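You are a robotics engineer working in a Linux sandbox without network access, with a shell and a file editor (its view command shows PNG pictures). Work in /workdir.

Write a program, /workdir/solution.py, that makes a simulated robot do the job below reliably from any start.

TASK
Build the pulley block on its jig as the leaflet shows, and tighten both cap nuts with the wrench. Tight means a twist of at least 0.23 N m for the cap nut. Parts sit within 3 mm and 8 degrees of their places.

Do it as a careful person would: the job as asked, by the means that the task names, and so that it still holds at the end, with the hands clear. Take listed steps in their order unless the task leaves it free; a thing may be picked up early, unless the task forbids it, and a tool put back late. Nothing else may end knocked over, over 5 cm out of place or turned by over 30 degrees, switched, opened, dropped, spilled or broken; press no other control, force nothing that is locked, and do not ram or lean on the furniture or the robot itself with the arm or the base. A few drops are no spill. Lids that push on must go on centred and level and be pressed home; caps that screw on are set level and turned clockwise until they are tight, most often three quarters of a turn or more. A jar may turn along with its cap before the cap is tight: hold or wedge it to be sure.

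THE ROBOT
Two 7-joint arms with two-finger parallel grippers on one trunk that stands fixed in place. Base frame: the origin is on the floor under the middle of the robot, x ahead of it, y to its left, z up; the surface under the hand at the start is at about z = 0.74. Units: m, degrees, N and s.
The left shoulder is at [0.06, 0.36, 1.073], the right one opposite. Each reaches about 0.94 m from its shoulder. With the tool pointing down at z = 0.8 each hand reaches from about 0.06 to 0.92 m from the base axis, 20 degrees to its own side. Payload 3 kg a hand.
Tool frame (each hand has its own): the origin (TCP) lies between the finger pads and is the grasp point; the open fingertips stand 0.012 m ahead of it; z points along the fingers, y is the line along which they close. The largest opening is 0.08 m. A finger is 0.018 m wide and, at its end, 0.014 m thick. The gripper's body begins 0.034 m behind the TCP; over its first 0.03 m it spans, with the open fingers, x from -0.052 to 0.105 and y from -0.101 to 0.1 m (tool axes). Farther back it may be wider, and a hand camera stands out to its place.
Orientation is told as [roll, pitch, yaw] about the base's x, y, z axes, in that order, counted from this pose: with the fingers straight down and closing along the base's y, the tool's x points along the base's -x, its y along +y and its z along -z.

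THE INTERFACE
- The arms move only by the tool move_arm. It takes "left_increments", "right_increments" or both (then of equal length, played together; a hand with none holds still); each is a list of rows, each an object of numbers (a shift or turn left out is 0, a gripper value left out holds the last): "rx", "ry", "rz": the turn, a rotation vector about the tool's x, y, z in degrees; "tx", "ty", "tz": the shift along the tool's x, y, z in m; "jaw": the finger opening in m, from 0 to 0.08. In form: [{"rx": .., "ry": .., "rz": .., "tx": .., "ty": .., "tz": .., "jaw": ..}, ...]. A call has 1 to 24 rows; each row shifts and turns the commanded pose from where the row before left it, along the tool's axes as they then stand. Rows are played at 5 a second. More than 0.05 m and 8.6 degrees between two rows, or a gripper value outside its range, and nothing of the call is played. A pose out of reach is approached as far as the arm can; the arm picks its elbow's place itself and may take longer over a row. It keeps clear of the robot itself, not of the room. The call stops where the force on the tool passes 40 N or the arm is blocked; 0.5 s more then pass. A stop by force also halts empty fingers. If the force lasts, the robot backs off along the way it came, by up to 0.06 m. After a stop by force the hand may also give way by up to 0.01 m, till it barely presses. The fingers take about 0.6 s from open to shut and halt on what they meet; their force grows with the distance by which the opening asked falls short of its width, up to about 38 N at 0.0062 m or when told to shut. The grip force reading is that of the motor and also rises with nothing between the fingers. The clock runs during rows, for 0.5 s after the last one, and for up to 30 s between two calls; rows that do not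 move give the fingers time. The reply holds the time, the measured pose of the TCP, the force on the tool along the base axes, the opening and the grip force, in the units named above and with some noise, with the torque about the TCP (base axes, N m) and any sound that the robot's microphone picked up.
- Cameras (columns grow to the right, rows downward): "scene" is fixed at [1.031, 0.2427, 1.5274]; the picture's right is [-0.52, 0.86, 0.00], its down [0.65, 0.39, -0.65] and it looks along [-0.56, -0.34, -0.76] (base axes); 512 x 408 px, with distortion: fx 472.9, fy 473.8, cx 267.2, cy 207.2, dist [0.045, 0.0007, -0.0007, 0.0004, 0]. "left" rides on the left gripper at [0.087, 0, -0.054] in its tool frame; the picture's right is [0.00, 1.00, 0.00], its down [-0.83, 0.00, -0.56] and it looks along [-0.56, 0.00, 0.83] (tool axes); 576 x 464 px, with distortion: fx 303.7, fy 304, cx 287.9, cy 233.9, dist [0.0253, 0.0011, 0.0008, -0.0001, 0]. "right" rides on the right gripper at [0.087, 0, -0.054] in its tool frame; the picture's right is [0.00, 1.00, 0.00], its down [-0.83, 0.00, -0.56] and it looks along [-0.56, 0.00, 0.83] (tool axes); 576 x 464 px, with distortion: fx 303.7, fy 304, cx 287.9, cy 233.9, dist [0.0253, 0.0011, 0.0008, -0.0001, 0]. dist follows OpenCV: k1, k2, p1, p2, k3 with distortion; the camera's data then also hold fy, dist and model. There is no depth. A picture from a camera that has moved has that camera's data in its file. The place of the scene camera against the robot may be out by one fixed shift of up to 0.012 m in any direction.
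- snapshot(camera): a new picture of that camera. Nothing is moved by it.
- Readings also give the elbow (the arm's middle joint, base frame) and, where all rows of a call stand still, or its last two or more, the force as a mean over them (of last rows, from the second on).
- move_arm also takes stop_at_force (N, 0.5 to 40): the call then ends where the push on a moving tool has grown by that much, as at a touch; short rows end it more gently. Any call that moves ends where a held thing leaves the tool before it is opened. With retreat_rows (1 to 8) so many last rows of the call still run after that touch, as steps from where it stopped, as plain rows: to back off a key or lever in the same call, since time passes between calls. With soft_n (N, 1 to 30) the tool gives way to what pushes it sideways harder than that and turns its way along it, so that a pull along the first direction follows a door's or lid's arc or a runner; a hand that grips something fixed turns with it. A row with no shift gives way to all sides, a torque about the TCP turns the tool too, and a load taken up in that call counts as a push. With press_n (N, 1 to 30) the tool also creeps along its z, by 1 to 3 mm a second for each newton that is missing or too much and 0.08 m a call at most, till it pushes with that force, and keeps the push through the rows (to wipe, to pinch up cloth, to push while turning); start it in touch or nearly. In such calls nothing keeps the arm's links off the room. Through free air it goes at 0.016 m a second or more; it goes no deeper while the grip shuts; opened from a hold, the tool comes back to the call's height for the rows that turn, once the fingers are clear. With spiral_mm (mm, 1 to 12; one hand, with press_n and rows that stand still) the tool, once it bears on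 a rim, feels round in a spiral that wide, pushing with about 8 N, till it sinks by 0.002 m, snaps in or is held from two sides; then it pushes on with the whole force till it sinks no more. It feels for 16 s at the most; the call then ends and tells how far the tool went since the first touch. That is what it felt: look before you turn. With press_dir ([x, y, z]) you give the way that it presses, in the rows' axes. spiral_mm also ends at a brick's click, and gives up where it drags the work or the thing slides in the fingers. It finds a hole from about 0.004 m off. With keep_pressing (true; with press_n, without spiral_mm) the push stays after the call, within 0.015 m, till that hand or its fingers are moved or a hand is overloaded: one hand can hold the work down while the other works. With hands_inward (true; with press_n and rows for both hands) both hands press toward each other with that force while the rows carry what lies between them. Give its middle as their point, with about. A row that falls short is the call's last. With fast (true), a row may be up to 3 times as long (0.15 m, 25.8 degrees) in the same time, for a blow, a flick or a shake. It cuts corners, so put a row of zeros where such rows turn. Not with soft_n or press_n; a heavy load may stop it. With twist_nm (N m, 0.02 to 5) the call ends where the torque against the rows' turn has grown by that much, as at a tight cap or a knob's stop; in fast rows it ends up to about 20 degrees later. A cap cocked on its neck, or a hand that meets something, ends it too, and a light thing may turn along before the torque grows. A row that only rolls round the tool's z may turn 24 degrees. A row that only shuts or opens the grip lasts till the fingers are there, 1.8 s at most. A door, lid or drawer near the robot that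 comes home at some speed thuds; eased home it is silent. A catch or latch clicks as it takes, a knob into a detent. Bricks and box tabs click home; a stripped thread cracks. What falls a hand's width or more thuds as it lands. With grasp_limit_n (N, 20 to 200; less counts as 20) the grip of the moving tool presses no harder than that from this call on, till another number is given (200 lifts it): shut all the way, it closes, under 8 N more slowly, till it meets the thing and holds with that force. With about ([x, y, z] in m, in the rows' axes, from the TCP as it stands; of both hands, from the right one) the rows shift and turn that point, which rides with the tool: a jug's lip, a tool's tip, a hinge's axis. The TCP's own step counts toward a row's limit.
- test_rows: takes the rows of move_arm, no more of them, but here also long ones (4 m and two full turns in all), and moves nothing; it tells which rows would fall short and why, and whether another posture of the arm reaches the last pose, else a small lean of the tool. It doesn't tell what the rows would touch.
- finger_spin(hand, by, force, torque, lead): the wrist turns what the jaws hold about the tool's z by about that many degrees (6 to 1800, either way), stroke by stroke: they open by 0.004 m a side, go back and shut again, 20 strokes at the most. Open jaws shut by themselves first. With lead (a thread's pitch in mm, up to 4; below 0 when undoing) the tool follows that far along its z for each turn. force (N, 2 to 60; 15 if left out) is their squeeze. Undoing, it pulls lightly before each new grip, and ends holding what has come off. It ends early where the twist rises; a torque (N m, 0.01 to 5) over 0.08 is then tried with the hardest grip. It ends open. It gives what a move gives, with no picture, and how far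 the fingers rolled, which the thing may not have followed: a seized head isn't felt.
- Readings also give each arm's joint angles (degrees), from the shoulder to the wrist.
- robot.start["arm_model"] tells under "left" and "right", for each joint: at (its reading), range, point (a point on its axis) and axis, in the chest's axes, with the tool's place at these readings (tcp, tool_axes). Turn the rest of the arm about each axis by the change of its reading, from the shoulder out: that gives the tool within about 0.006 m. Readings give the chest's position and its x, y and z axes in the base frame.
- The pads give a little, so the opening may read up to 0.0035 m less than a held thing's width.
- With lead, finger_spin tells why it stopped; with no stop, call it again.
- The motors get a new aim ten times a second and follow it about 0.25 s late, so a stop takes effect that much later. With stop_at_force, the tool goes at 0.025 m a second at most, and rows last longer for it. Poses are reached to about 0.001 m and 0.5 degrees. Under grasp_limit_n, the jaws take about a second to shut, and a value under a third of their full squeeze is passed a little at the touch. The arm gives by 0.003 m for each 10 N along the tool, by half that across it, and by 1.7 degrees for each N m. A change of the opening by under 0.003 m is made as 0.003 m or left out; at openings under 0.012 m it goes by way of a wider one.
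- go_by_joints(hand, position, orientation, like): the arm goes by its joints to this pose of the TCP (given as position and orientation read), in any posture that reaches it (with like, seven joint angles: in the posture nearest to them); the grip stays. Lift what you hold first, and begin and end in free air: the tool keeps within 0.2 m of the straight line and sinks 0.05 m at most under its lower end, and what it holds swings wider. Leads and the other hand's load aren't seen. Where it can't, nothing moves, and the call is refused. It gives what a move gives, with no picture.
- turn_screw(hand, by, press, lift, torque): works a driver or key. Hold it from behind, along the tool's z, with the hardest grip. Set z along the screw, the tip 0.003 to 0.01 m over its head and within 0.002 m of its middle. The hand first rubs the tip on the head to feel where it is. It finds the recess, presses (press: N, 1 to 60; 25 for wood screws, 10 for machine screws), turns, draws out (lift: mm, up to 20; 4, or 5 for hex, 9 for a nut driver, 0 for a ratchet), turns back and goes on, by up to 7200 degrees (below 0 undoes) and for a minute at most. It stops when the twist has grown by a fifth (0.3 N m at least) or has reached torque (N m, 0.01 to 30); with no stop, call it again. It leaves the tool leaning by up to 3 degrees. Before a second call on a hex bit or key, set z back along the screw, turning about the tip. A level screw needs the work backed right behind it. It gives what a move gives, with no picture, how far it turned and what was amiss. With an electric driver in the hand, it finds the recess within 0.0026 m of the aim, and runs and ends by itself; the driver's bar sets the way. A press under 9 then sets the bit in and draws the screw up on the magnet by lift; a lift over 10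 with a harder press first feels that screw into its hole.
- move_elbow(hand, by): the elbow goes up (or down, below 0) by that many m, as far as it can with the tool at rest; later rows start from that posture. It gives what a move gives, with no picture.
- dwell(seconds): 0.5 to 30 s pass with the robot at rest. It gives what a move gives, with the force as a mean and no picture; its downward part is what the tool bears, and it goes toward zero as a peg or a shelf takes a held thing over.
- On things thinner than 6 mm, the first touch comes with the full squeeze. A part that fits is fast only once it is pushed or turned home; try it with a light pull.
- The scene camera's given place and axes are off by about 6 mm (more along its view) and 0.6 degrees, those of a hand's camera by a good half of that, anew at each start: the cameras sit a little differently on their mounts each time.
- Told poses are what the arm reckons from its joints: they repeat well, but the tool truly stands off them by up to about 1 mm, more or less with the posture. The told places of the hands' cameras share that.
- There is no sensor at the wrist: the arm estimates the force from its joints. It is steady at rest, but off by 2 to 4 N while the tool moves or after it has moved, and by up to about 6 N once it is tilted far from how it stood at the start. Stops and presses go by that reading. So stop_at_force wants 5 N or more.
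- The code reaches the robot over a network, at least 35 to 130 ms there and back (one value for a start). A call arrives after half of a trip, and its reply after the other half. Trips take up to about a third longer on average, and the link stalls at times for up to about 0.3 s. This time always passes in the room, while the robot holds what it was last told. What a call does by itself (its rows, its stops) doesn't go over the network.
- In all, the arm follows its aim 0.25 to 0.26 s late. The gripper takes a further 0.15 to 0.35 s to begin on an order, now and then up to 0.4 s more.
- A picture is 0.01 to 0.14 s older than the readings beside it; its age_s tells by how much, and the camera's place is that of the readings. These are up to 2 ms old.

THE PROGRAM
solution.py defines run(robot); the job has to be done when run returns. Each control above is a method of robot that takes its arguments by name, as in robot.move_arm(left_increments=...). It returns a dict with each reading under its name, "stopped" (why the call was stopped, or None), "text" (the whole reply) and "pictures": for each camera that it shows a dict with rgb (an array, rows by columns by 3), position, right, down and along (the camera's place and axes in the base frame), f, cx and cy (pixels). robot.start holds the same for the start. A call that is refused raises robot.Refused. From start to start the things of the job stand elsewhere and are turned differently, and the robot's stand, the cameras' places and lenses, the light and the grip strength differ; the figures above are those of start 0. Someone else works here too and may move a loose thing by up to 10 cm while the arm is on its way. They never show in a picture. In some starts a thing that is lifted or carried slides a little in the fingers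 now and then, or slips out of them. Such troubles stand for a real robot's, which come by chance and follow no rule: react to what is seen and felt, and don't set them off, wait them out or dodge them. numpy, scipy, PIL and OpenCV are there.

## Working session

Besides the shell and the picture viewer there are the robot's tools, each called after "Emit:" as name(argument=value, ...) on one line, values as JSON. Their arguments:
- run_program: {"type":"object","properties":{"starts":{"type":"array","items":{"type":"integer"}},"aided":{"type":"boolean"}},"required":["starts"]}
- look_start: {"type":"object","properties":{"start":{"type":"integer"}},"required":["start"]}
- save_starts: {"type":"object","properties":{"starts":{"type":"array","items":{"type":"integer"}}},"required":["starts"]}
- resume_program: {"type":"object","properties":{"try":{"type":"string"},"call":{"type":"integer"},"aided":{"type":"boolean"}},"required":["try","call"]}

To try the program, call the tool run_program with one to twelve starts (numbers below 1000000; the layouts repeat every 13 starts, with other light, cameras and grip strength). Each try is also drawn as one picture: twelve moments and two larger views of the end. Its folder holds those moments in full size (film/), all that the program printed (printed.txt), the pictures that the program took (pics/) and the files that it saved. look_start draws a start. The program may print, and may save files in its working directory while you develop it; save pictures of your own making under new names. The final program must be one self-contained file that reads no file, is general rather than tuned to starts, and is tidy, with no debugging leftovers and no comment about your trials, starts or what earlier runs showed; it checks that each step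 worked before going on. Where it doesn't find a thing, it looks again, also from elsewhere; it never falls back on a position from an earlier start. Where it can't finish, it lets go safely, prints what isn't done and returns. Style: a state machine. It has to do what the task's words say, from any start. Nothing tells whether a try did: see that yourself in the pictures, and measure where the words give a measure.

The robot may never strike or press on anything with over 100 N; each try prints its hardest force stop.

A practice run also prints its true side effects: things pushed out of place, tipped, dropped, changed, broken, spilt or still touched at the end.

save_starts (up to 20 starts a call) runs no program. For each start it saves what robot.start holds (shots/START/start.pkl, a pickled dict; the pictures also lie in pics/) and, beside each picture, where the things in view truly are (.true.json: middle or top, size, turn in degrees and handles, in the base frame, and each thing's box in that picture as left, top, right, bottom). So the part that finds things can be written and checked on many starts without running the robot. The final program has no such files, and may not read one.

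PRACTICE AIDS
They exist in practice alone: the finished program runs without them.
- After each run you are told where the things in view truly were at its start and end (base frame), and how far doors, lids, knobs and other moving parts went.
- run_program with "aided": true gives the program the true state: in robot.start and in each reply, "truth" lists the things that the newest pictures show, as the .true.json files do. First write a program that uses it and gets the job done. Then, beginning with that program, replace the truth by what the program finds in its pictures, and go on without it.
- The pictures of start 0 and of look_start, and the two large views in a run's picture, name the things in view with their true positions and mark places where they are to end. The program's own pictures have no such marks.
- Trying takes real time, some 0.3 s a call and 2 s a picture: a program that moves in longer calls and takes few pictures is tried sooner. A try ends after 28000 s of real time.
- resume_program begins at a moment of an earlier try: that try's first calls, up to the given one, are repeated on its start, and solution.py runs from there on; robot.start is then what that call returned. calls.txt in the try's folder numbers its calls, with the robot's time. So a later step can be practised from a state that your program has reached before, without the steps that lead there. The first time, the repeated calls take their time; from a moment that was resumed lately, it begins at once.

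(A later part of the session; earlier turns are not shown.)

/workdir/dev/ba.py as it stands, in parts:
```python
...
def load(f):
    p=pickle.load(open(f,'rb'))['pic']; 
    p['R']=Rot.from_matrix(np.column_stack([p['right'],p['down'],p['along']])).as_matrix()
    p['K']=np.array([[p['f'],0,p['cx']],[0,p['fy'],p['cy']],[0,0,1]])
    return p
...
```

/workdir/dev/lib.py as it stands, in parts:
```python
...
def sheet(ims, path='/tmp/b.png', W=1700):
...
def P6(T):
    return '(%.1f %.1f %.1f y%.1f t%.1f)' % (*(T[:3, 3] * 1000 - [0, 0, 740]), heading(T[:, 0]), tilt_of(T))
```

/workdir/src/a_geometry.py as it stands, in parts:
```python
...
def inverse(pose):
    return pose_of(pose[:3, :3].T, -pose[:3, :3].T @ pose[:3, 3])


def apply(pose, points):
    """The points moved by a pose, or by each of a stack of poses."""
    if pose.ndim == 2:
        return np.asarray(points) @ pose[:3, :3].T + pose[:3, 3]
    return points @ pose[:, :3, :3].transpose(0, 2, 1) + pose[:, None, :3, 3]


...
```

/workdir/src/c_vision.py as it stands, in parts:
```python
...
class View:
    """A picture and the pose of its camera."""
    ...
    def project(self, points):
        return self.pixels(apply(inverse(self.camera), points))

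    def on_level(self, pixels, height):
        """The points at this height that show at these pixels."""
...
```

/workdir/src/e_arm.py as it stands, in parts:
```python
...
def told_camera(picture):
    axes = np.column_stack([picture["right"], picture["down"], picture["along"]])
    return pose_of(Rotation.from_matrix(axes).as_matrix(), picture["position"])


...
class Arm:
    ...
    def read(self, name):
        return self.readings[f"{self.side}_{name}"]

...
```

```bash
cd /workdir; ls runs runs/022_start3 runs/021_start3 | head -80; cat dev/lib.py | head -130; cat dev/survey_test.py dev/plan_test.py; ls /tmp/oldbench shots; free -m
```

```text
runs:
002_start0
003_start0
004_start0
005_start0
005_start13
005_start26
006_start0
007_start0
008_start0
009_start0
010_start0
011_start0
012_start0
012_start4
013_start1
013_start10
013_start11
013_start12
013_start2
013_start3
013_start5
013_start6
013_start7
013_start8
013_start9
014_start11
015_start1
016_start1
017_start1
018_start1
019_start1
020_start1
021_start0
021_start10
021_start11
021_start12
021_start2
021_start3
021_start4
021_start5
021_start6
021_start7
021_start8
021_start9
022_start3

runs/021_start3:
c0041.pkl
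c0081.pkl
c0117.pkl
c0147.pkl
c0181.pkl
c0227.pkl
c0263.pkl
c0299.pkl
c0337.pkl
c0409.pkl
c0458.pkl
c0481.pkl
c0526.pkl
c0549.pkl
c0588.pkl
calls.txt
film
film.png
log.txt
pics
printed.txt
solution.py
v000.pkl
v001.pkl
v002.pkl
v003.pkl
v004.pkl
v005.pkl
v006.pkl
v007.pkl
v008.pkl
v009.pkl
"""Loads the source parts for offline work."""
import glob, pickle, json, sys, time
for _f in sorted(glob.glob('/workdir/src/[a-y]_*.py')):
    exec(compile(open(_f).read(), _f, 'exec'))
def read_tool(rd,h):
    return pose_of(Rotation.from_euler('xyz',rd[h+'_orientation'],degrees=True).as_matrix()@np.diag([-1.,1,-1]), rd[h+'_position'])
def overlay(view, bodies, f=3, box=None, screens=None, pad=25):
    px=[visible_edges(view,s,p,view.fingers() if screens is None else screens)[1] for s,p in bodies]
    allp=np.vstack(px)
    if box is None:
        if not len(allp): return np.zeros((10,10,3),np.uint8)
        lo=np.maximum(allp.min(0)-pad,0).astype(int); hi=np.minimum(allp.max(0)+pad,view.size).astype(int)
    else: lo,hi=np.array(box[:2]),np.array(box[2:])
    im=cv2.resize(view.rgb[lo[1]:hi[1],lo[0]:hi[0]].astype(np.uint8),None,fx=f,fy=f,interpolation=cv2.INTER_CUBIC)
    cols=[(0,255,0),(0,255,255),(255,0,255),(255,255,255),(60,120,255)]
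    for k,p in enumerate(px):
        for q in p: cv2.circle(im,tuple(np.round(((q-lo+0.5)*f-0.5)*16).astype(int).tolist()),int(16*(1.0 if f>=2 else 0.6)),cols[k%5],-1,cv2.LINE_AA,4)
    return im[::-1,::-1]
def sheet(ims, path='/tmp/b.png', W=1700):
    rows=[];cur=[];w=0
    for im in ims:
        im=im[:,:W]
        if w+im.shape[1]>W: rows.append(cur);cur=[];w=0
        cur.append(im);w+=im.shape[1]
    rows.append(cur); out=[]
    for r in rows:
        h=max(i.shape[0] for i in r); o=np.zeros((h,W,3),np.uint8);x=0
        for i in r: o[:i.shape[0],x:x+i.shape[1]]=i; x+=i.shape[1]
        out.append(o)
    cv2.imwrite(path,np.vstack(out)[:,:,::-1])
NOMINAL = pose_of(np.column_stack([[0,1,0],[-0.82708,0,-0.56208],[-0.56208,0,0.82708]]), (0.0875,0,-0.054))
def load_run4(mount):
    import re
    V=[]
    for l in open('/workdir/runs/004_start0/printed.txt'):
        m=re.match(r'v(\d+) \S+ (\[.*?\]) (\[.*?\])',l)
        if m:
            p=pickle.load(open('/workdir/runs/004_start0/v%02d.pkl'%int(m[1]),'rb'))['pic']
            tool=pose_of(told_camera(p)[:3,:3]@NOMINAL[:3,:3].T, eval(m[2]))
            V.append(View(p,tool@mount,tool,0.08))
    return V
np.set_printoptions(precision=4,suppress=True,linewidth=160)
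def topdown(v,x0,x1,y0,y1,z,res=0.25e-3,T=EYE,grid=0.01):
    xs=np.arange(x0,x1,res); ys=np.arange(y1,y0,-res)
    P=np.stack([*np.meshgrid(xs,ys),np.full((len(ys),len(xs)),z)],-1)
    im=cv2.remap(v.rgb,v.project(apply(T,P)).astype(np.float32),None,cv2.INTER_CUBIC).clip(0,255).astype(np.uint8)
    if grid:
        for x in np.arange(np.ceil(x0/grid)*grid,x1,grid):
            for y in np.arange(np.ceil(y0/grid)*grid,y1,grid):
                c=(int(round((x-x0)/res)),int(round((y1-y)/res))); cv2.circle(im,c,1,(0,255,0),-1)
            cv2.putText(im,'%d'%round(x*1000),(int((x-x0)/res)-10,10),0,0.33,(0,255,255))
        for y in np.arange(np.ceil(y0/grid)*grid,y1,grid): cv2.putText(im,'%d'%round(y*1000),(0,int((y1-y)/res)+3),0,0.33,(0,255,255))
    return im
from scipy.optimize import least_squares
def fit_shape(build, p0, sig, V, spans=(6,4,3,2,2), verbose=True):
    """build(p dict) -> (list of (shape,pose), mount or None)"""
    names=list(p0); x=np.array([p0[k] for k in names],float); x0=x.copy(); sg=np.array([sig.get(k,sig.get('*',1.0)) for k in names])
    def allpts(x):
        bodies,mount=build(dict(zip(names,x))); out=[]
        for v,eye in zip(V,eyes):
            cam=v.camera if mount is None else v.tool@mount
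            for s,p in bodies:
                p=p(v) if callable(p) else p
                pts,ways=s.edges(apply(inverse(p),eye)); out.append((v,cam,s,p,pts,ways))
        return out
    for span in spans:
        bodies,mount=build(dict(zip(names,x)))
        if mount is not None:
            for v in V: v.camera=v.tool@mount
        eyes=[v.camera[:3,3].copy() for v in V]
        meas=[]
        for v,cam,s,p,pts,ways in allpts(x):
            P=apply(p,pts); px=v.project(P); runs=v.project(apply(p,pts+ways*MM))-px
            keep=v.inside(px)&(np.linalg.norm(runs,axis=1)>0.1)
            others=[(s2,p2(v) if callable(p2) else p2) for s2,p2 in bodies]
            keep[keep]=~hidden(P[keep],cam[:3,3],others+([] if callable(bodies[0][1]) else v.fingers()))
            if not keep.any(): meas.append((keep,np.zeros((0,2)),np.zeros(0),np.zeros(0))); continue
            n=unit(runs[keep,::-1]*[1,-1]); off,cl=nearest_edges(v,px[keep],n,span)
            meas.append((keep,n,(px[keep]*n).sum(1)+off,cl))
        def res(x):
            r=[]
            for (v,cam,s,p,pts,ways),(k,n,a,c) in zip(allpts(x),meas):
                r.append((v.pixels(apply(inverse(cam)@p,pts[k]))*n).sum(1)-a if len(k)==len(pts) else np.full(len(a),np.nan))
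            return np.concatenate(r)
        r=res(x); cl=np.concatenate([m[3] for m in meas]); J=[]
        for i in range(len(x)):
            e=np.zeros(len(x)); e[i]=1e-4
            d=(res(x+e)-r)/1e-4
            if not np.isfinite(d).all() or abs(d).max()>100: d=(r-res(x-e))/1e-4
            J.append(np.where(np.isfinite(d)&(abs(d)<100),d,0))
        J=np.array(J).T; st=np.zeros(len(x))
        for wd in (span,span/2,span/3,span/4):
            w=cl/(1+((r+J@st)/wd)**2)**2
            H=J.T*w@J+np.diag(1/sg**2)
            st=-np.linalg.solve(H,J.T@(w*r)+(x-x0)/sg**2)
        x=x+st
    if verbose: print({k:round(float(a),2) for k,a in zip(names,x)}, 'share %.2f'%np.mean(cl*np.exp(-.5*(r+J@st)**2)), 'rms %.2f'%np.sqrt((w*(r+J@st)**2).sum()/w.sum()))
    return dict(zip(names,x))
def load_view(f,mount=NOMINAL):
    d=pickle.load(open(f,'rb')); p=d['pic']; h=d['hand']
    tool=pose_of(told_camera(p)[:3,:3]@NOMINAL[:3,:3].T, d['rd'][h+'_position'])
    return View(p,tool@mount,tool,d['rd'][h+'_width'])

def colour_image(v):
    c=v.colours; im=np.zeros_like(v.rgb)
    for k,col in (('wood',(60,40,0)),('grey',(90,90,160)),('pale',(255,255,255)),('dark',(0,200,255)),('yellow',(255,220,0)),('red',(255,0,0))):
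        im=im*(1-c[k][...,None])+c[k][...,None]*np.array(col)
    return im.astype(np.uint8)

def load_v(f):
    d=pickle.load(open(f,'rb')); p=dict(d['pic']); p['rgb']=cv2.imdecode(p.pop('png'),1)
    v=View(p,d['camera'],d['tool'],d['opening']); v.tag=d['tag']; v.truth=d['truth']; v.picture=p; return v
def survey_dir(s): return glob.glob('/workdir/runs/01[23]_start%d'%s)[0]
def load_survey(s):
    d=survey_dir(s); V=[load_v(f) for f in sorted(glob.glob(d+'/v*.pkl'))]
    st=pickle.load(open(d+'/state.pkl','rb')) if s!=11 else dict(jig=shift(.7807,-.111,.74)@turn(z=-89.9),leaflet=shift(.902,-.186,.74)@turn(z=-85.8))
    return V,st
def truth_of(V):
    T={}
    for v in V:
        for t in v.truth or []: T[(t['name'],)+tuple(np.round(t['centre'],3))]=t
    return list(T.values())
def P6(T):
    return '(%.1f %.1f %.1f y%.1f t%.1f)' % (*(T[:3, 3] * 1000 - [0, 0, 740]), heading(T[:, 0]), tilt_of(T))
exec(open('/workdir/dev/lib.py').read())
KEY={plate:'plate',wrench:'wrench',hook:'hook',sheave:'sheave',disc:'disc',sleeve:'sleeve',collar:'collar',nut:'nut'}
for s in map(int,sys.argv[1:]):
    V,st=load_survey(s); S=[v for v in V if v.tag=='survey']; T=truth_of(V); t0=time.time()
    jig=st['jig']; m=Mosaic(S,[(JIG,jig)])
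    lf=find_leaflet(m,jig)
    top=find_table(m,jig); lx,ly=in_frame(lf,m.GRID); ok=top&(ly<0)&(np.hypot(m.GRID[...,0]-.06,abs(m.GRID[...,1])-.36)<.97)
    parts=find_parts(m,[plate,wrench,hook,sheave,sheave,disc,sleeve,collar,collar,nut,nut],ok); o=[]
    for p in parts:
        d,t=min([(np.linalg.norm(p.middle[:2]-t['centre'][:2]),t) for t in T if KEY[p.kind] in t['name']]+[(9,None)],key=lambda e:e[0])
        if d>.003 or p.kind is nut or (tilt_of(p.pose)>30): o.append('%s d%.0f t%.0f y%.0f'%(p.kind.name,d*1e3,tilt_of(p.pose),wrap(heading(p.pose[:,2])-t['yaw'])))
    lh=leaflet_heights(lf,2*MM,m); unk=(sum(w for _,w in m.layout(0.0))==0)&(in_frame(jig,m.GRID)[1]>.1); g=np.maximum(strange_heights(m,top&(leaflet_heights(lf,6*MM,m)==0),unk&(lh==0)),lh); lw=m.map('light wood',.01)
    pickle.dump(dict(jig=jig,leaflet=lf,top=top,ground=g,light=lw,parts=[(p.kind.name,p.pose) for p in parts]),open('/tmp/bench%d.pkl'%s,'wb'))
    if s==4: x,y=in_frame(jig,m.GRID); w=m.map('wood',0.0,-1.0); print([round(float(w[(abs(x-a)<.004)&(y>-.25)&(y<.05)].mean()),2) for a in np.arange(.39,.49,.01)])
    print(s,len(parts),'%.0fs'%(time.time()-t0),o)
exec(open('/workdir/dev/lib.py').read())
KN={k.name:k for k in KINDS}
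def load_bench(s):
    b=pickle.load(open('/tmp/bench%d.pkl'%s,'rb')); rd=pickle.load(open('/workdir/shots/%d/start.pkl'%s,'rb'))
    arms=[Arm(None,x,rd) for x in ('left','right')]
    B=Bench(b['jig'],b['leaflet']); B.ground=b['ground']; B.top=b['top']; B.rails=b['light']; B.loose=[Part(KN[n],p) for n,p in b['parts']]
    for p in B.loose: p.pose[2,3]+=max(TABLE-apply(p.pose,p.kind.shape.hull)[:,2].min(),0)
    return B,arms
SEQ=[(sleeve,-1,23.5),(sheave,-1,23.5),(disc,-1,40.5),(sheave,-1,43.5),(collar,1,23.5),(hook,1,35.5),(collar,1,48.5),(plate,0,60.5),(nut,-1,73.5),(nut,1,73.5)]
def desc(w): return '%s lean%.0f c%.1f'%(w.arm.side[0],180-tilt_of(w.tool),w.cost)
def plan(B,arms,part,T):
    t0=time.time(); rel=B.relief(without=part)
    w=direct_pick(picks(arms,part,B,T.firm),part,T,rel)
    if w:
        e=placings(w.arm,inverse(part.pose)@w.tool,w.grip.width,T,rel)[0]
        return '%s>%.1f+%.0f'%(desc(w),e[0],e[2]*1e3)+(' %.0fs'%(time.time()-t0) if time.time()-t0>4 else '')
    W=picks(arms,part,B,False)
    for w in W[:4]:
        p=stopover(w.arm,arms,part,inverse(part.pose)@w.tool,w.grip.width,T,B)
        if p is not None: return 'STAGE %s w%.0f %s %.0fs'%(desc(w),w.grip.width*1e3,P6(p),time.time()-t0)
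    return 'NONE %d %s'%(len(W),P6(part.pose))
if __name__=='__main__':
  for s in map(int,sys.argv[1:]):
    B,arms=load_bench(s); out=[]
    for kind,x,z in SEQ:
        c=[p for p in B.loose if p.kind is kind]
        if not c: out.append(kind.name+' missing'); continue
        part=c[0]; seat=B.jig@shift(x*STUD_SPAN,0,z*MM)
        T=Target(seat@kind.twins,MM if kind is nut else max(4*MM,(52-z)*MM),True)
        out.append(kind.name[-4:]+' '+plan(B,arms,part,T)); B.loose.remove(part); B.mounted.append(Part(kind,shift(z=-9*MM*(kind is nut))@seat))
    part=[p for p in B.loose if p.kind is wrench][0]
    for n in B.mounted[-2:]:
        T=Target(shift(z=8*MM)@n.pose@wrench.twins,0.5*MM,True,(0,-25,-50),WRENCH.hull[WRENCH.hull[:,0]>0.03])
        out.append('wr '+plan(B,arms,part,T))
    print(s,' | '.join(out),flush=True)
/tmp/oldbench:
bench0.pkl
bench1.pkl
bench10.pkl
bench11.pkl
bench12.pkl
bench2.pkl
bench3.pkl
bench4.pkl
bench5.pkl
bench6.pkl
bench7.pkl
bench8.pkl
bench9.pkl

shots:
0
1
10
11
12
2
3
4
5
6
7
8
9
               total        used        free      shared  buff/cache   available
Mem:            3984         317        3717          13         147        3667
Swap:              0           0           0
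```

View /workdir/runs/022_start3/scene.png

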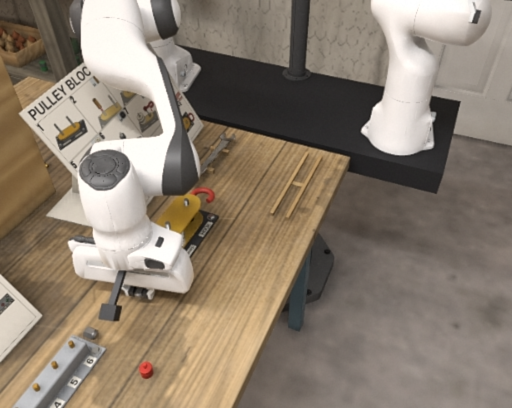

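```bash
cd /workdir; ls shots/3 shots/3/pics; cat > /tmp/a.py <<'E'
exec(open('/workdir/dev/lib.py').read())
ims=[]
for s in range(13):
    im=cv2.imread(glob.glob('/workdir/shots/%d/pics/*scene.png'%s)[0])[:,:,::-1].copy()
    im=cv2.resize(im,(425,339)); cv2.putText(im,str(s),(5,25),0,0.9,(0,255,0),2); ims.append(im)
sheet(ims,W=1700)
E
python /tmp/a.py; python - <<'E'
import json,glob
for s in range(13):
    T={}
    for f in glob.glob('/workdir/shots/%d/pics/*.true.json'%s):
        d=json.load(open(f)); d=d if isinstance(d,list) else d.get('things',d)
        for t in d: T[t['name']]=t
    print(s,[(k[:14],[round(x,2) for x in t['centre']],[round(x,2) for x in t['size']],round(t['yaw'])) for k,t in T.items() if max(t['size'])>0.2 and 'wrench' not in k])
E
```

```text
shots/3:
pics
start.pkl

shots/3/pics:
000_left.json
000_left.png
000_left.true.json
000_right.json
000_right.png
000_right.true.json
000_scene.json
000_scene.png
000_scene.true.json
0 [('leaflet', [0.61, -0.34, 0.87], [0.42, 0.19, 0.27], 175)]
1 [('leaflet', [0.51, -0.37, 0.87], [0.42, 0.19, 0.27], -177)]
2 [('leaflet', [0.51, -0.27, 0.87], [0.42, 0.19, 0.27], -174)]
3 [('leaflet', [0.43, -0.2, 0.87], [0.42, 0.19, 0.27], -174)]
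4 []
5 [('leaflet', [0.5, -0.37, 0.87], [0.42, 0.19, 0.27], -175)]
6 [('leaflet', [0.61, -0.18, 0.87], [0.42, 0.19, 0.27], -177)]
7 [('leaflet', [0.49, -0.29, 0.87], [0.42, 0.19, 0.27], -175)]
8 [('leaflet', [0.51, -0.33, 0.87], [0.42, 0.19, 0.27], 178)]
9 [('leaflet', [0.58, -0.36, 0.87], [0.42, 0.19, 0.27], -178)]
10 [('leaflet', [0.62, -0.21, 0.87], [0.42, 0.19, 0.27], -169)]
11 []
12 [('leaflet', [0.49, -0.21, 0.87], [0.42, 0.19, 0.27], 179)]
```

View /tmp/b.png

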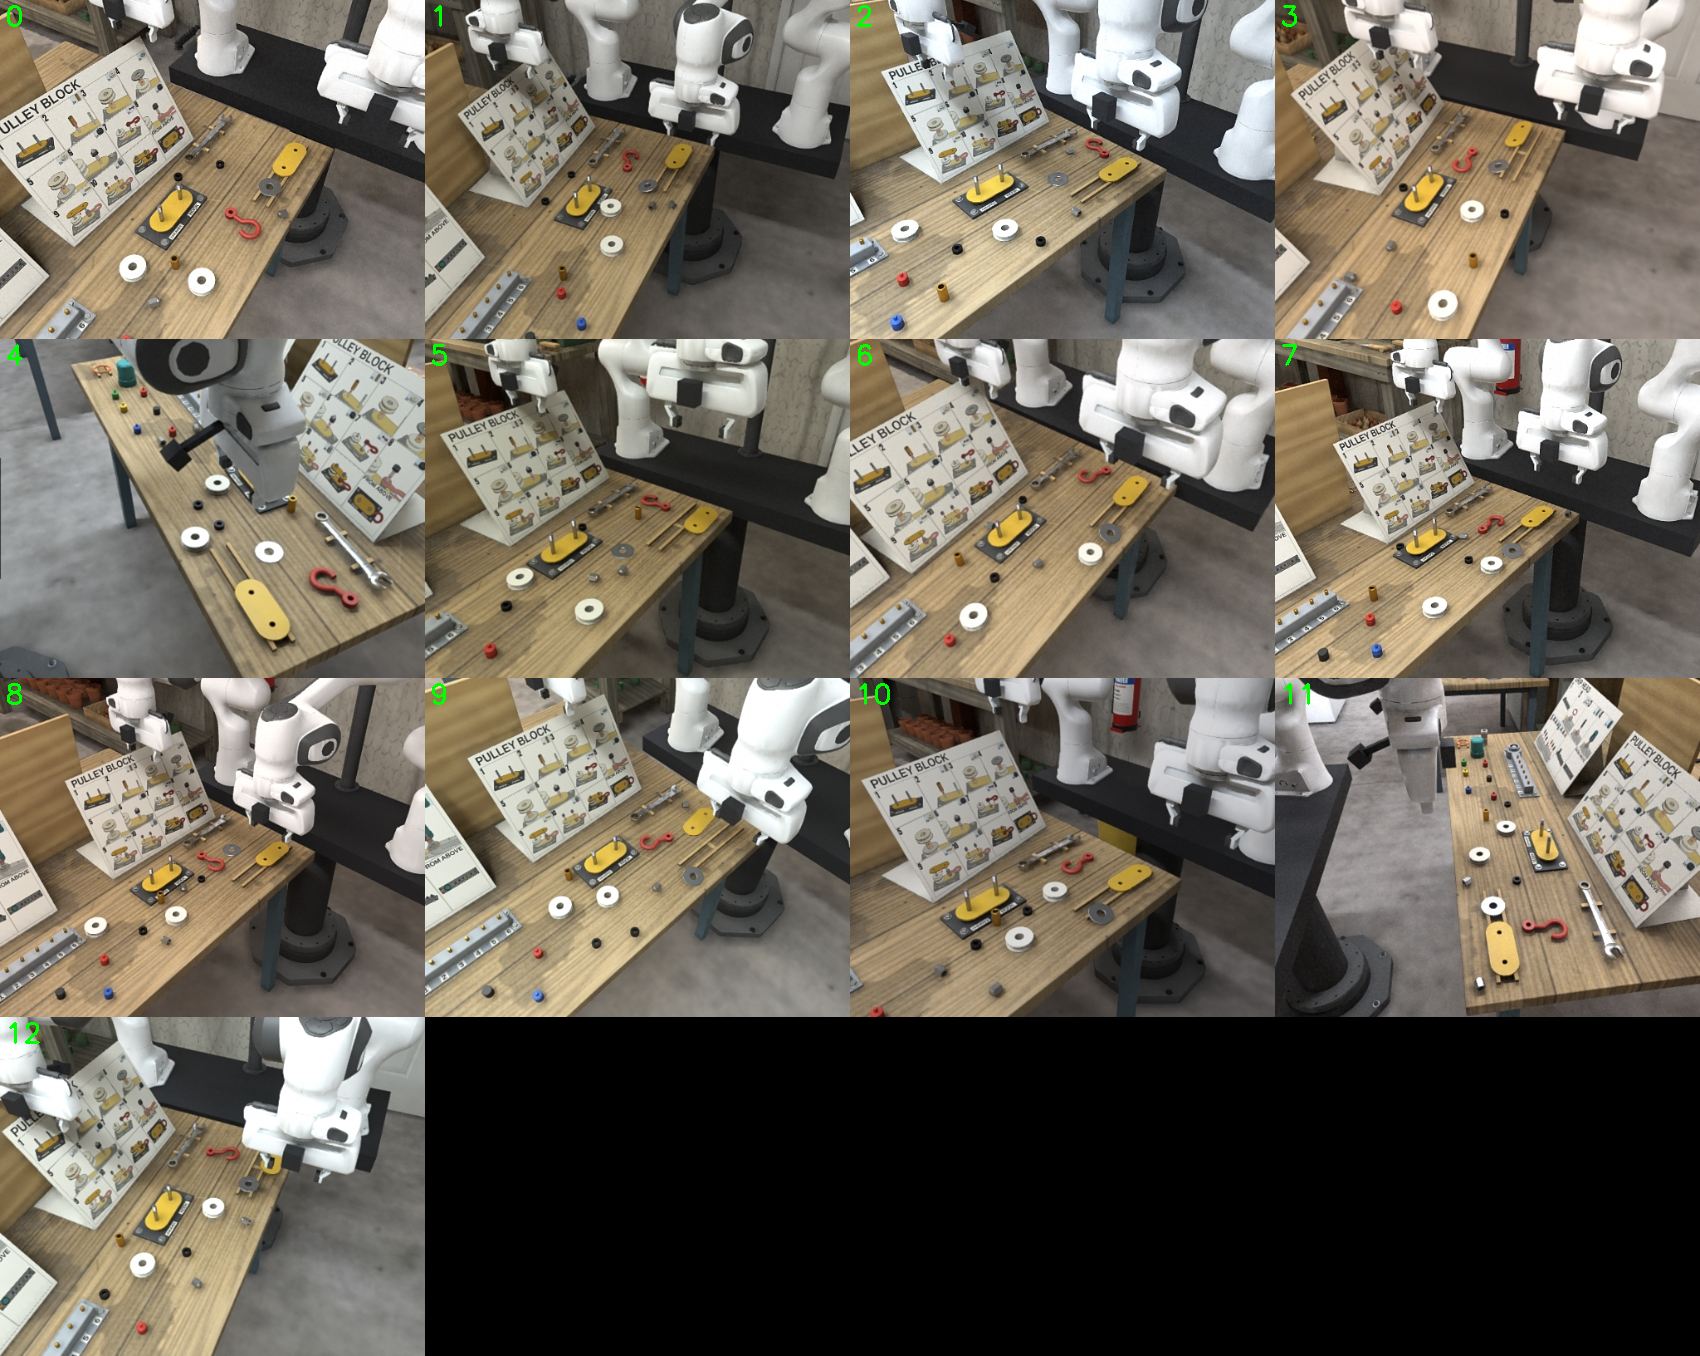

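```bash
cd /workdir; grep -n "!" runs/021_start3/log.txt | cut -c1-260 | tail -32; tail -5 runs/021_start3/printed.txt; cat > /tmp/a.py <<'E'
exec(open('/workdir/dev/lib.py').read())
ims=[]
for s in (2,7,8,9,0,1):
    im=cv2.imread(glob.glob('/workdir/shots/%d/pics/*scene.png'%s)[0])[:260,:180,::-1].copy()
    im=cv2.resize(im,None,fx=3,fy=3,interpolation=cv2.INTER_CUBIC); cv2.putText(im,str(s),(5,25),0,0.9,(0,255,0),2); ims.append(im)
sheet(ims,W=1620)
E
python /tmp/a.py
```

```text
262:      ! 546 move_arm {} hardest press of base, trunk or arm so far: 51 N
263:      ! 548 move_arm {} hardest press of base, trunk or arm so far: 51 N
266:      ! 550 move_arm {} hardest press of base, trunk or arm so far: 51 N
267:      ! 552 move_arm {} hardest press of base, trunk or arm so far: 51 N
268:      ! 554 move_arm {} hardest press of base, trunk or arm so far: 51 N
269:      ! 556 move_arm {} hardest press of base, trunk or arm so far: 51 N
270:      ! 558 move_arm {} hardest press of base, trunk or arm so far: 51 N
271:      ! 559 move_arm {} hardest press of base, trunk or arm so far: 51 N
272:      ! 560 move_arm {} hardest press of base, trunk or arm so far: 51 N
273:      ! 561 move_arm {} hardest press of base, trunk or arm so far: 51 N
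274:      ! 563 move_arm {} hardest press of base, trunk or arm so far: 51 N
275:      ! 565 move_arm {} hardest press of base, trunk or arm so far: 51 N
276:      ! 567 move_arm {} hardest press of base, trunk or arm so far: 51 N
277:      ! 568 move_arm {} hardest press of base, trunk or arm so far: 51 N
278:      ! 569 move_arm {} right hand out of reach, approached as far as the arm can: row 1 (row 1: the arm would meet the other arm; short by 0.006 m and 1.0 degrees) | hardest press of base, trunk or arm so far: 51 N
281:      ! 570 move_arm {} hardest press of base, trunk or arm so far: 51 N
282:      ! 571 move_arm {} hardest press of base, trunk or arm so far: 51 N
284:      ! 572 move_arm {} hardest press of base, trunk or arm so far: 51 N
285:      ! 573 move_arm {} hardest press of base, trunk or arm so far: 51 N
286:      ! 575 move_arm {} hardest press of base, trunk or arm so far: 51 N
287:      ! 577 move_arm {} hardest press of base, trunk or arm so far: 51 N
288:      ! 579 move_arm {} hardest press of base, trunk or arm so far: 51 N
289:      ! 581 move_arm {} hardest press of base, trunk or arm so far: 51 N
290:      ! 583 move_arm {} hardest press of base, trunk or arm so far: 51 N
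291:      ! 585 move_arm {} hardest press of base, trunk or arm so far: 51 N
292:      ! 587 move_arm {} hardest press of base, trunk or arm so far: 51 N
295:      ! 589 move_arm {} hardest press of base, trunk or arm so far: 51 N
296:      ! 591 move_arm {} hardest press of base, trunk or arm so far: 51 N
297:      ! 593 move_arm {} the right forearm leant on something, up to 38 N | hardest press of base, trunk or arm so far: 51 N | stopped in row 22 (right hand): the arm was blocked (forearm on something outside); the commanded pose is now the measured one
300:      ! 594 move_arm {} hardest press of base, trunk or arm so far: 51 N
301:      ! 595 move_arm {} hardest press of base, trunk or arm so far: 51 N
303:      ! 596 move_arm {} hardest press of base, trunk or arm so far: 51 N | stopped in row 15 (right hand): the force on the tool passed its limit at 58 N (the readings are from after the stop); the commanded pose is now the measured one
While leaving off: stopped in row 15 (right hand): the force on the tool passed its limit at 58 N (the readings are from after the stop); the commanded pose is now the measured one
Not done: a cap nut over the hook
Not done: tightening the nut over the hook
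Not done: tightening the nut over the sheaves
Not done: the wrench back in its place
```

View /tmp/b.png

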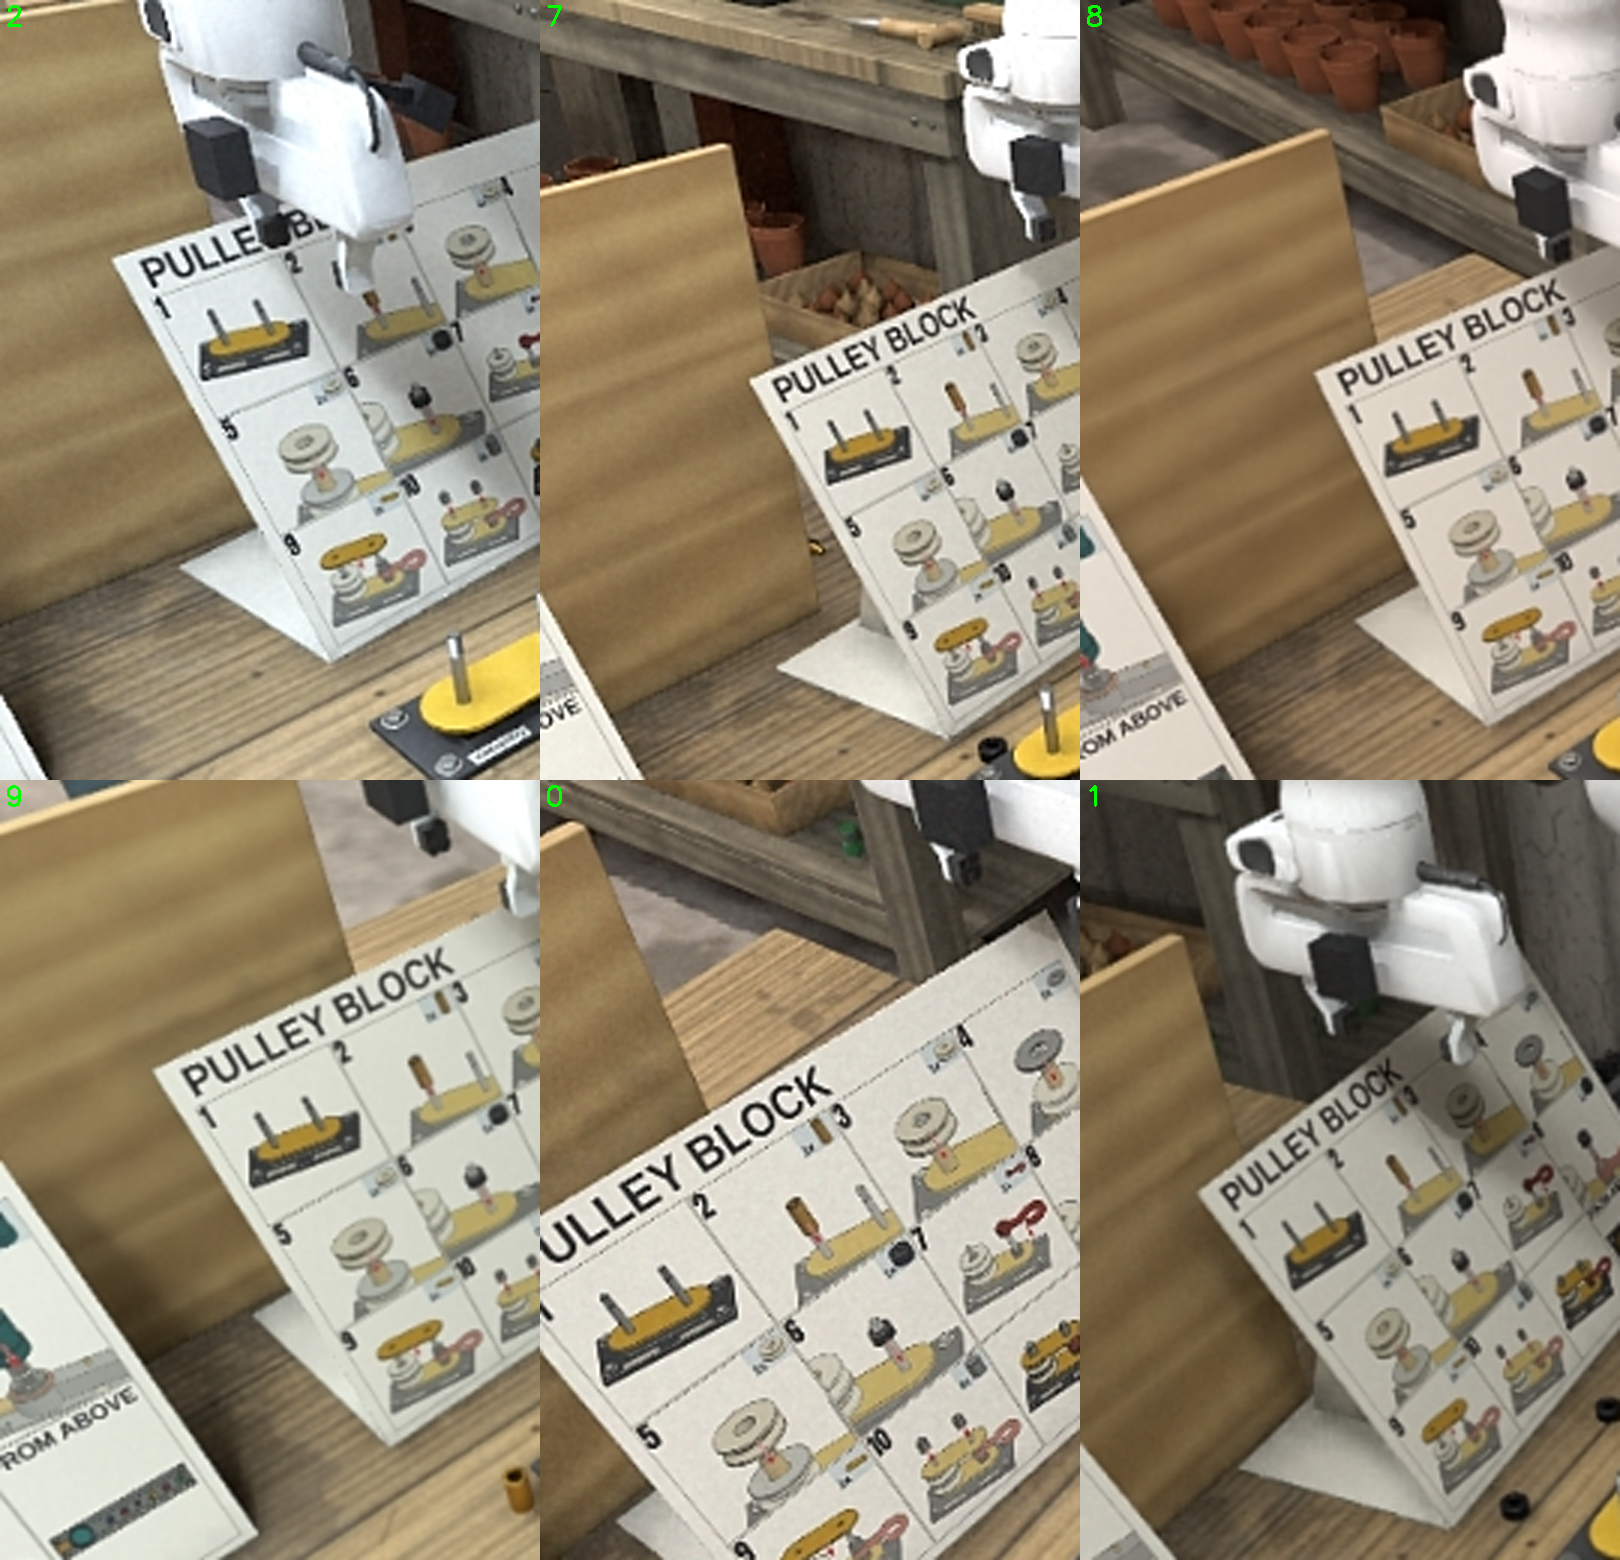

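```bash
cd /workdir; cat > /tmp/a.py <<'E'
exec(open('/workdir/dev/lib.py').read())
def sv(s):
    p=pickle.load(open('/workdir/shots/%d/start.pkl'%s,'rb'))['pictures']['scene']; return View(p,told_camera(p))
v=sv(7); b=pickle.load(open('/tmp/oldbench/bench7.pkl','rb'))
p=v.on_level([[92.7,203.3],[30,235]],0.74); print(p, apply(inverse(b['leaflet']),p))
for h in np.arange(1.0,1.2,0.02): print(round(h,2), v.project(np.r_[p[0,:2],h]))
for s,px,base in ((8,(82.5,44.5),[[(1200-1080)/3,672/3],[(1390-1080)/3,575/3]]),(0,((587-540)/3,(828-780)/3),None),(1,((1182-1080)/3,(940-780)/3),[[(1185-1080)/3,(1490-780)/3],[(1300-1080)/3,(1395-780)/3]]),(2,None,[[0,625/3],[245/3,528/3]]),(9,None,[[160/3,(1360-780)/3],[270/3,(1300-780)/3]])):
    v=sv(s); b=pickle.load(open('/tmp/oldbench/bench%d.pkl'%s,'rb'))
    if px: q=v.on_level([px],1.1); print(s,q,apply(inverse(b['leaflet']),q))
    if base: print(s,'base',apply(inverse(b['leaflet']),v.on_level(base,.74)))
for s in range(13):
    b=pickle.load(open('/tmp/oldbench/bench%d.pkl'%s,'rb')); rd=pickle.load(open('/workdir/shots/%d/start.pkl'%s,'rb')); print(s,P6(b['jig']),P6(b['leaflet']), rd['left_position'],rd['right_position'], apply(inverse(b['leaflet']),[.27,-.5,.74])[:2])
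E
python /tmp/a.py; sed -n '588,600p' runs/021_start3/calls.txt | cut -c1-200; python - <<'E'
import pickle
rd=pickle.load(open('/workdir/shots/0/start.pkl','rb'))
for k,v in rd['arm_model']['right'].items(): print(k,v)
print(rd['arm_model'].keys())
E
```

```text
[[ 0.6293 -0.4267  0.74  ]
 [ 0.8108 -0.4262  0.74  ]] [[-0.0986  0.2456  0.    ]
 [-0.2795  0.2604  0.    ]]
1.0 [ 74.4335 108.4028]
1.02 [ 72.846  100.2592]
1.04 [71.2284 91.9779]
1.06 [69.5799 83.5549]
1.08 [67.8994 74.986 ]
1.1 [66.1859 66.2668]
1.12 [64.4383 57.3927]
1.14 [62.6556 48.3591]
1.16 [60.8366 39.161 ]
1.18 [58.9801 29.7932]
8 [[ 0.5718 -0.5731  1.1   ]] [[-0.0682  0.3356  0.36  ]]
8 base [[-0.3327  0.2494 -0.    ]
 [-0.1491  0.2466 -0.    ]]
0 [[ 0.5711 -0.5521  1.1   ]] [[0.0168 0.3103 0.36  ]]
1 [[ 0.5606 -0.5445  1.1   ]] [[-0.0108  0.2743  0.36  ]]
1 base [[-0.2104  0.2302 -0.    ]
 [-0.0807  0.2175 -0.    ]]
2 base [[-0.3006  0.2663  0.    ]
 [-0.1078  0.245   0.    ]]
9 base [[-0.2819  0.2447  0.    ]
 [-0.1841  0.2399  0.    ]]
0 (640.2 -130.3 0.0 y-180.0 t0.0) (614.6 -244.4 0.0 y175.1 t0.0) [0.5174, 0.2135, 1.0944] [0.4691, -0.3164, 1.0793] [0.3213 0.2843]
1 (640.2 -130.3 0.0 y-179.9 t0.0) (537.5 -270.9 0.0 y-177.4 t0.0) [0.5886, 0.1431, 1.0192] [0.5783, -0.3389, 1.0759] [0.2775 0.2169]
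2 (639.9 -30.5 0.0 y179.9 t0.0) (544.1 -169.7 0.0 y-173.9 t0.0) [0.5641, 0.2878, 1.0282] [0.6599, -0.1503, 1.0415] [0.3074 0.2995]
3 (590.0 18.3 0.0 y179.8 t0.0) (476.5 -103.4 0.0 y-174.1 t0.0) [0.564, 0.3744, 1.0632] [0.4788, -0.0779, 1.0441] [0.2459 0.3735]
4 (780.2 -109.9 0.0 y-90.0 t0.0) (896.4 -157.3 0.0 y-89.3 t0.0) [0.5714, 0.1343, 1.0115] [0.5903, -0.3564, 1.0118] [ 0.3355 -0.6302]
5 (639.7 -129.2 0.0 y-180.0 t0.0) (512.8 -273.2 0.0 y-175.0 t0.0) [0.5594, 0.1686, 1.1044] [0.5084, -0.3505, 1.0333] [0.2616 0.2048]
6 (590.6 19.2 0.0 y-180.0 t0.0) (605.0 -87.7 0.0 y-177.3 t0.0) [0.5864, 0.3381, 1.1118] [0.4547, -0.1699, 1.0179] [0.3538 0.3963]
7 (640.0 -79.8 0.0 y179.9 t0.0) (510.4 -190.3 0.0 y-175.2 t0.0) [0.5553, 0.261, 1.0395] [0.4691, -0.2145, 1.0704] [0.2656 0.2884]
8 (639.3 -129.3 0.0 y180.0 t0.0) (514.7 -235.4 0.0 y178.1 t0.0) [0.5346, 0.1503, 1.0157] [0.5549, -0.2565, 1.0771] [0.2358 0.2726]
9 (640.4 -130.3 0.0 y180.0 t0.0) (579.9 -267.9 0.0 y-177.8 t0.0) [0.5191, 0.1541, 1.028] [0.5877, -0.3271, 1.104] [0.3187 0.2199]
10 (740.7 19.3 0.0 y-179.9 t0.0) (635.2 -111.1 0.0 y-169.4 t0.0) [0.5595, 0.4055, 1.0308] [0.4871, -0.1666, 1.0897] [0.4305 0.315 ]
11 (780.7 -111.0 0.0 y-89.9 t0.0) (900.6 -189.9 0.0 y-86.1 t0.0) [0.4805, 0.0648, 1.0236] [0.501, -0.3014, 1.0732] [ 0.2668 -0.65  ]
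12 (589.9 20.1 0.0 y-180.0 t0.0) (496.2 -110.9 0.0 y179.2 t0.0) [0.5762, 0.3196, 1.0122] [0.651, -0.1912, 1.0266] [0.2204 0.3924]
588 1700.6 s snapshot
589 1729.2 s move_arm
590 1729.7 s snapshot
591 1733.3 s move_arm
592 1733.6 s snapshot
593 1739.6 s move_arm
594 1741.2 s move_arm
595 1743.6 s move_arm
596 1747.4 s move_arm
at [0.86, -24.19, 4.85, 142.31, 2.25, 61.8, 4.25]
range [[-164.0, 164.0], [-99.0, 99.0], [-164.0, 164.0], [6.0, 174.0], [-164.0, 164.0], [-33.0, 179.0], [-209.0, 119.0]]
point [[0.06, -0.36, 0.0], [0.06, -0.36, 0.0], [-0.0695, -0.3619, 0.2882], [0.0054, -0.3538, 0.3219], [0.3815, -0.3228, 0.2133], [0.3815, -0.3228, 0.2133], [0.4693, -0.3163, 0.1063]]
axis [[0.0, 0.0, 1.0], [-0.015, 0.9999, 0.0], [-0.4098, -0.0062, 0.9122], [-0.0921, 0.9951, -0.0346], [0.8791, 0.0649, -0.4722], [-0.0736, 0.9973, 0.0], [0.0004, 0.0001, -1.0]]
slides [False, False, False, False, False, False, False]
tcp [0.4694, -0.3163, 0.0063]
tool_axes [[-1.0, 0.0004, -0.0004], [0.0004, 1.0, 0.0001], [0.0004, 0.0001, -1.0]]
dict_keys(['left', 'right'])
```

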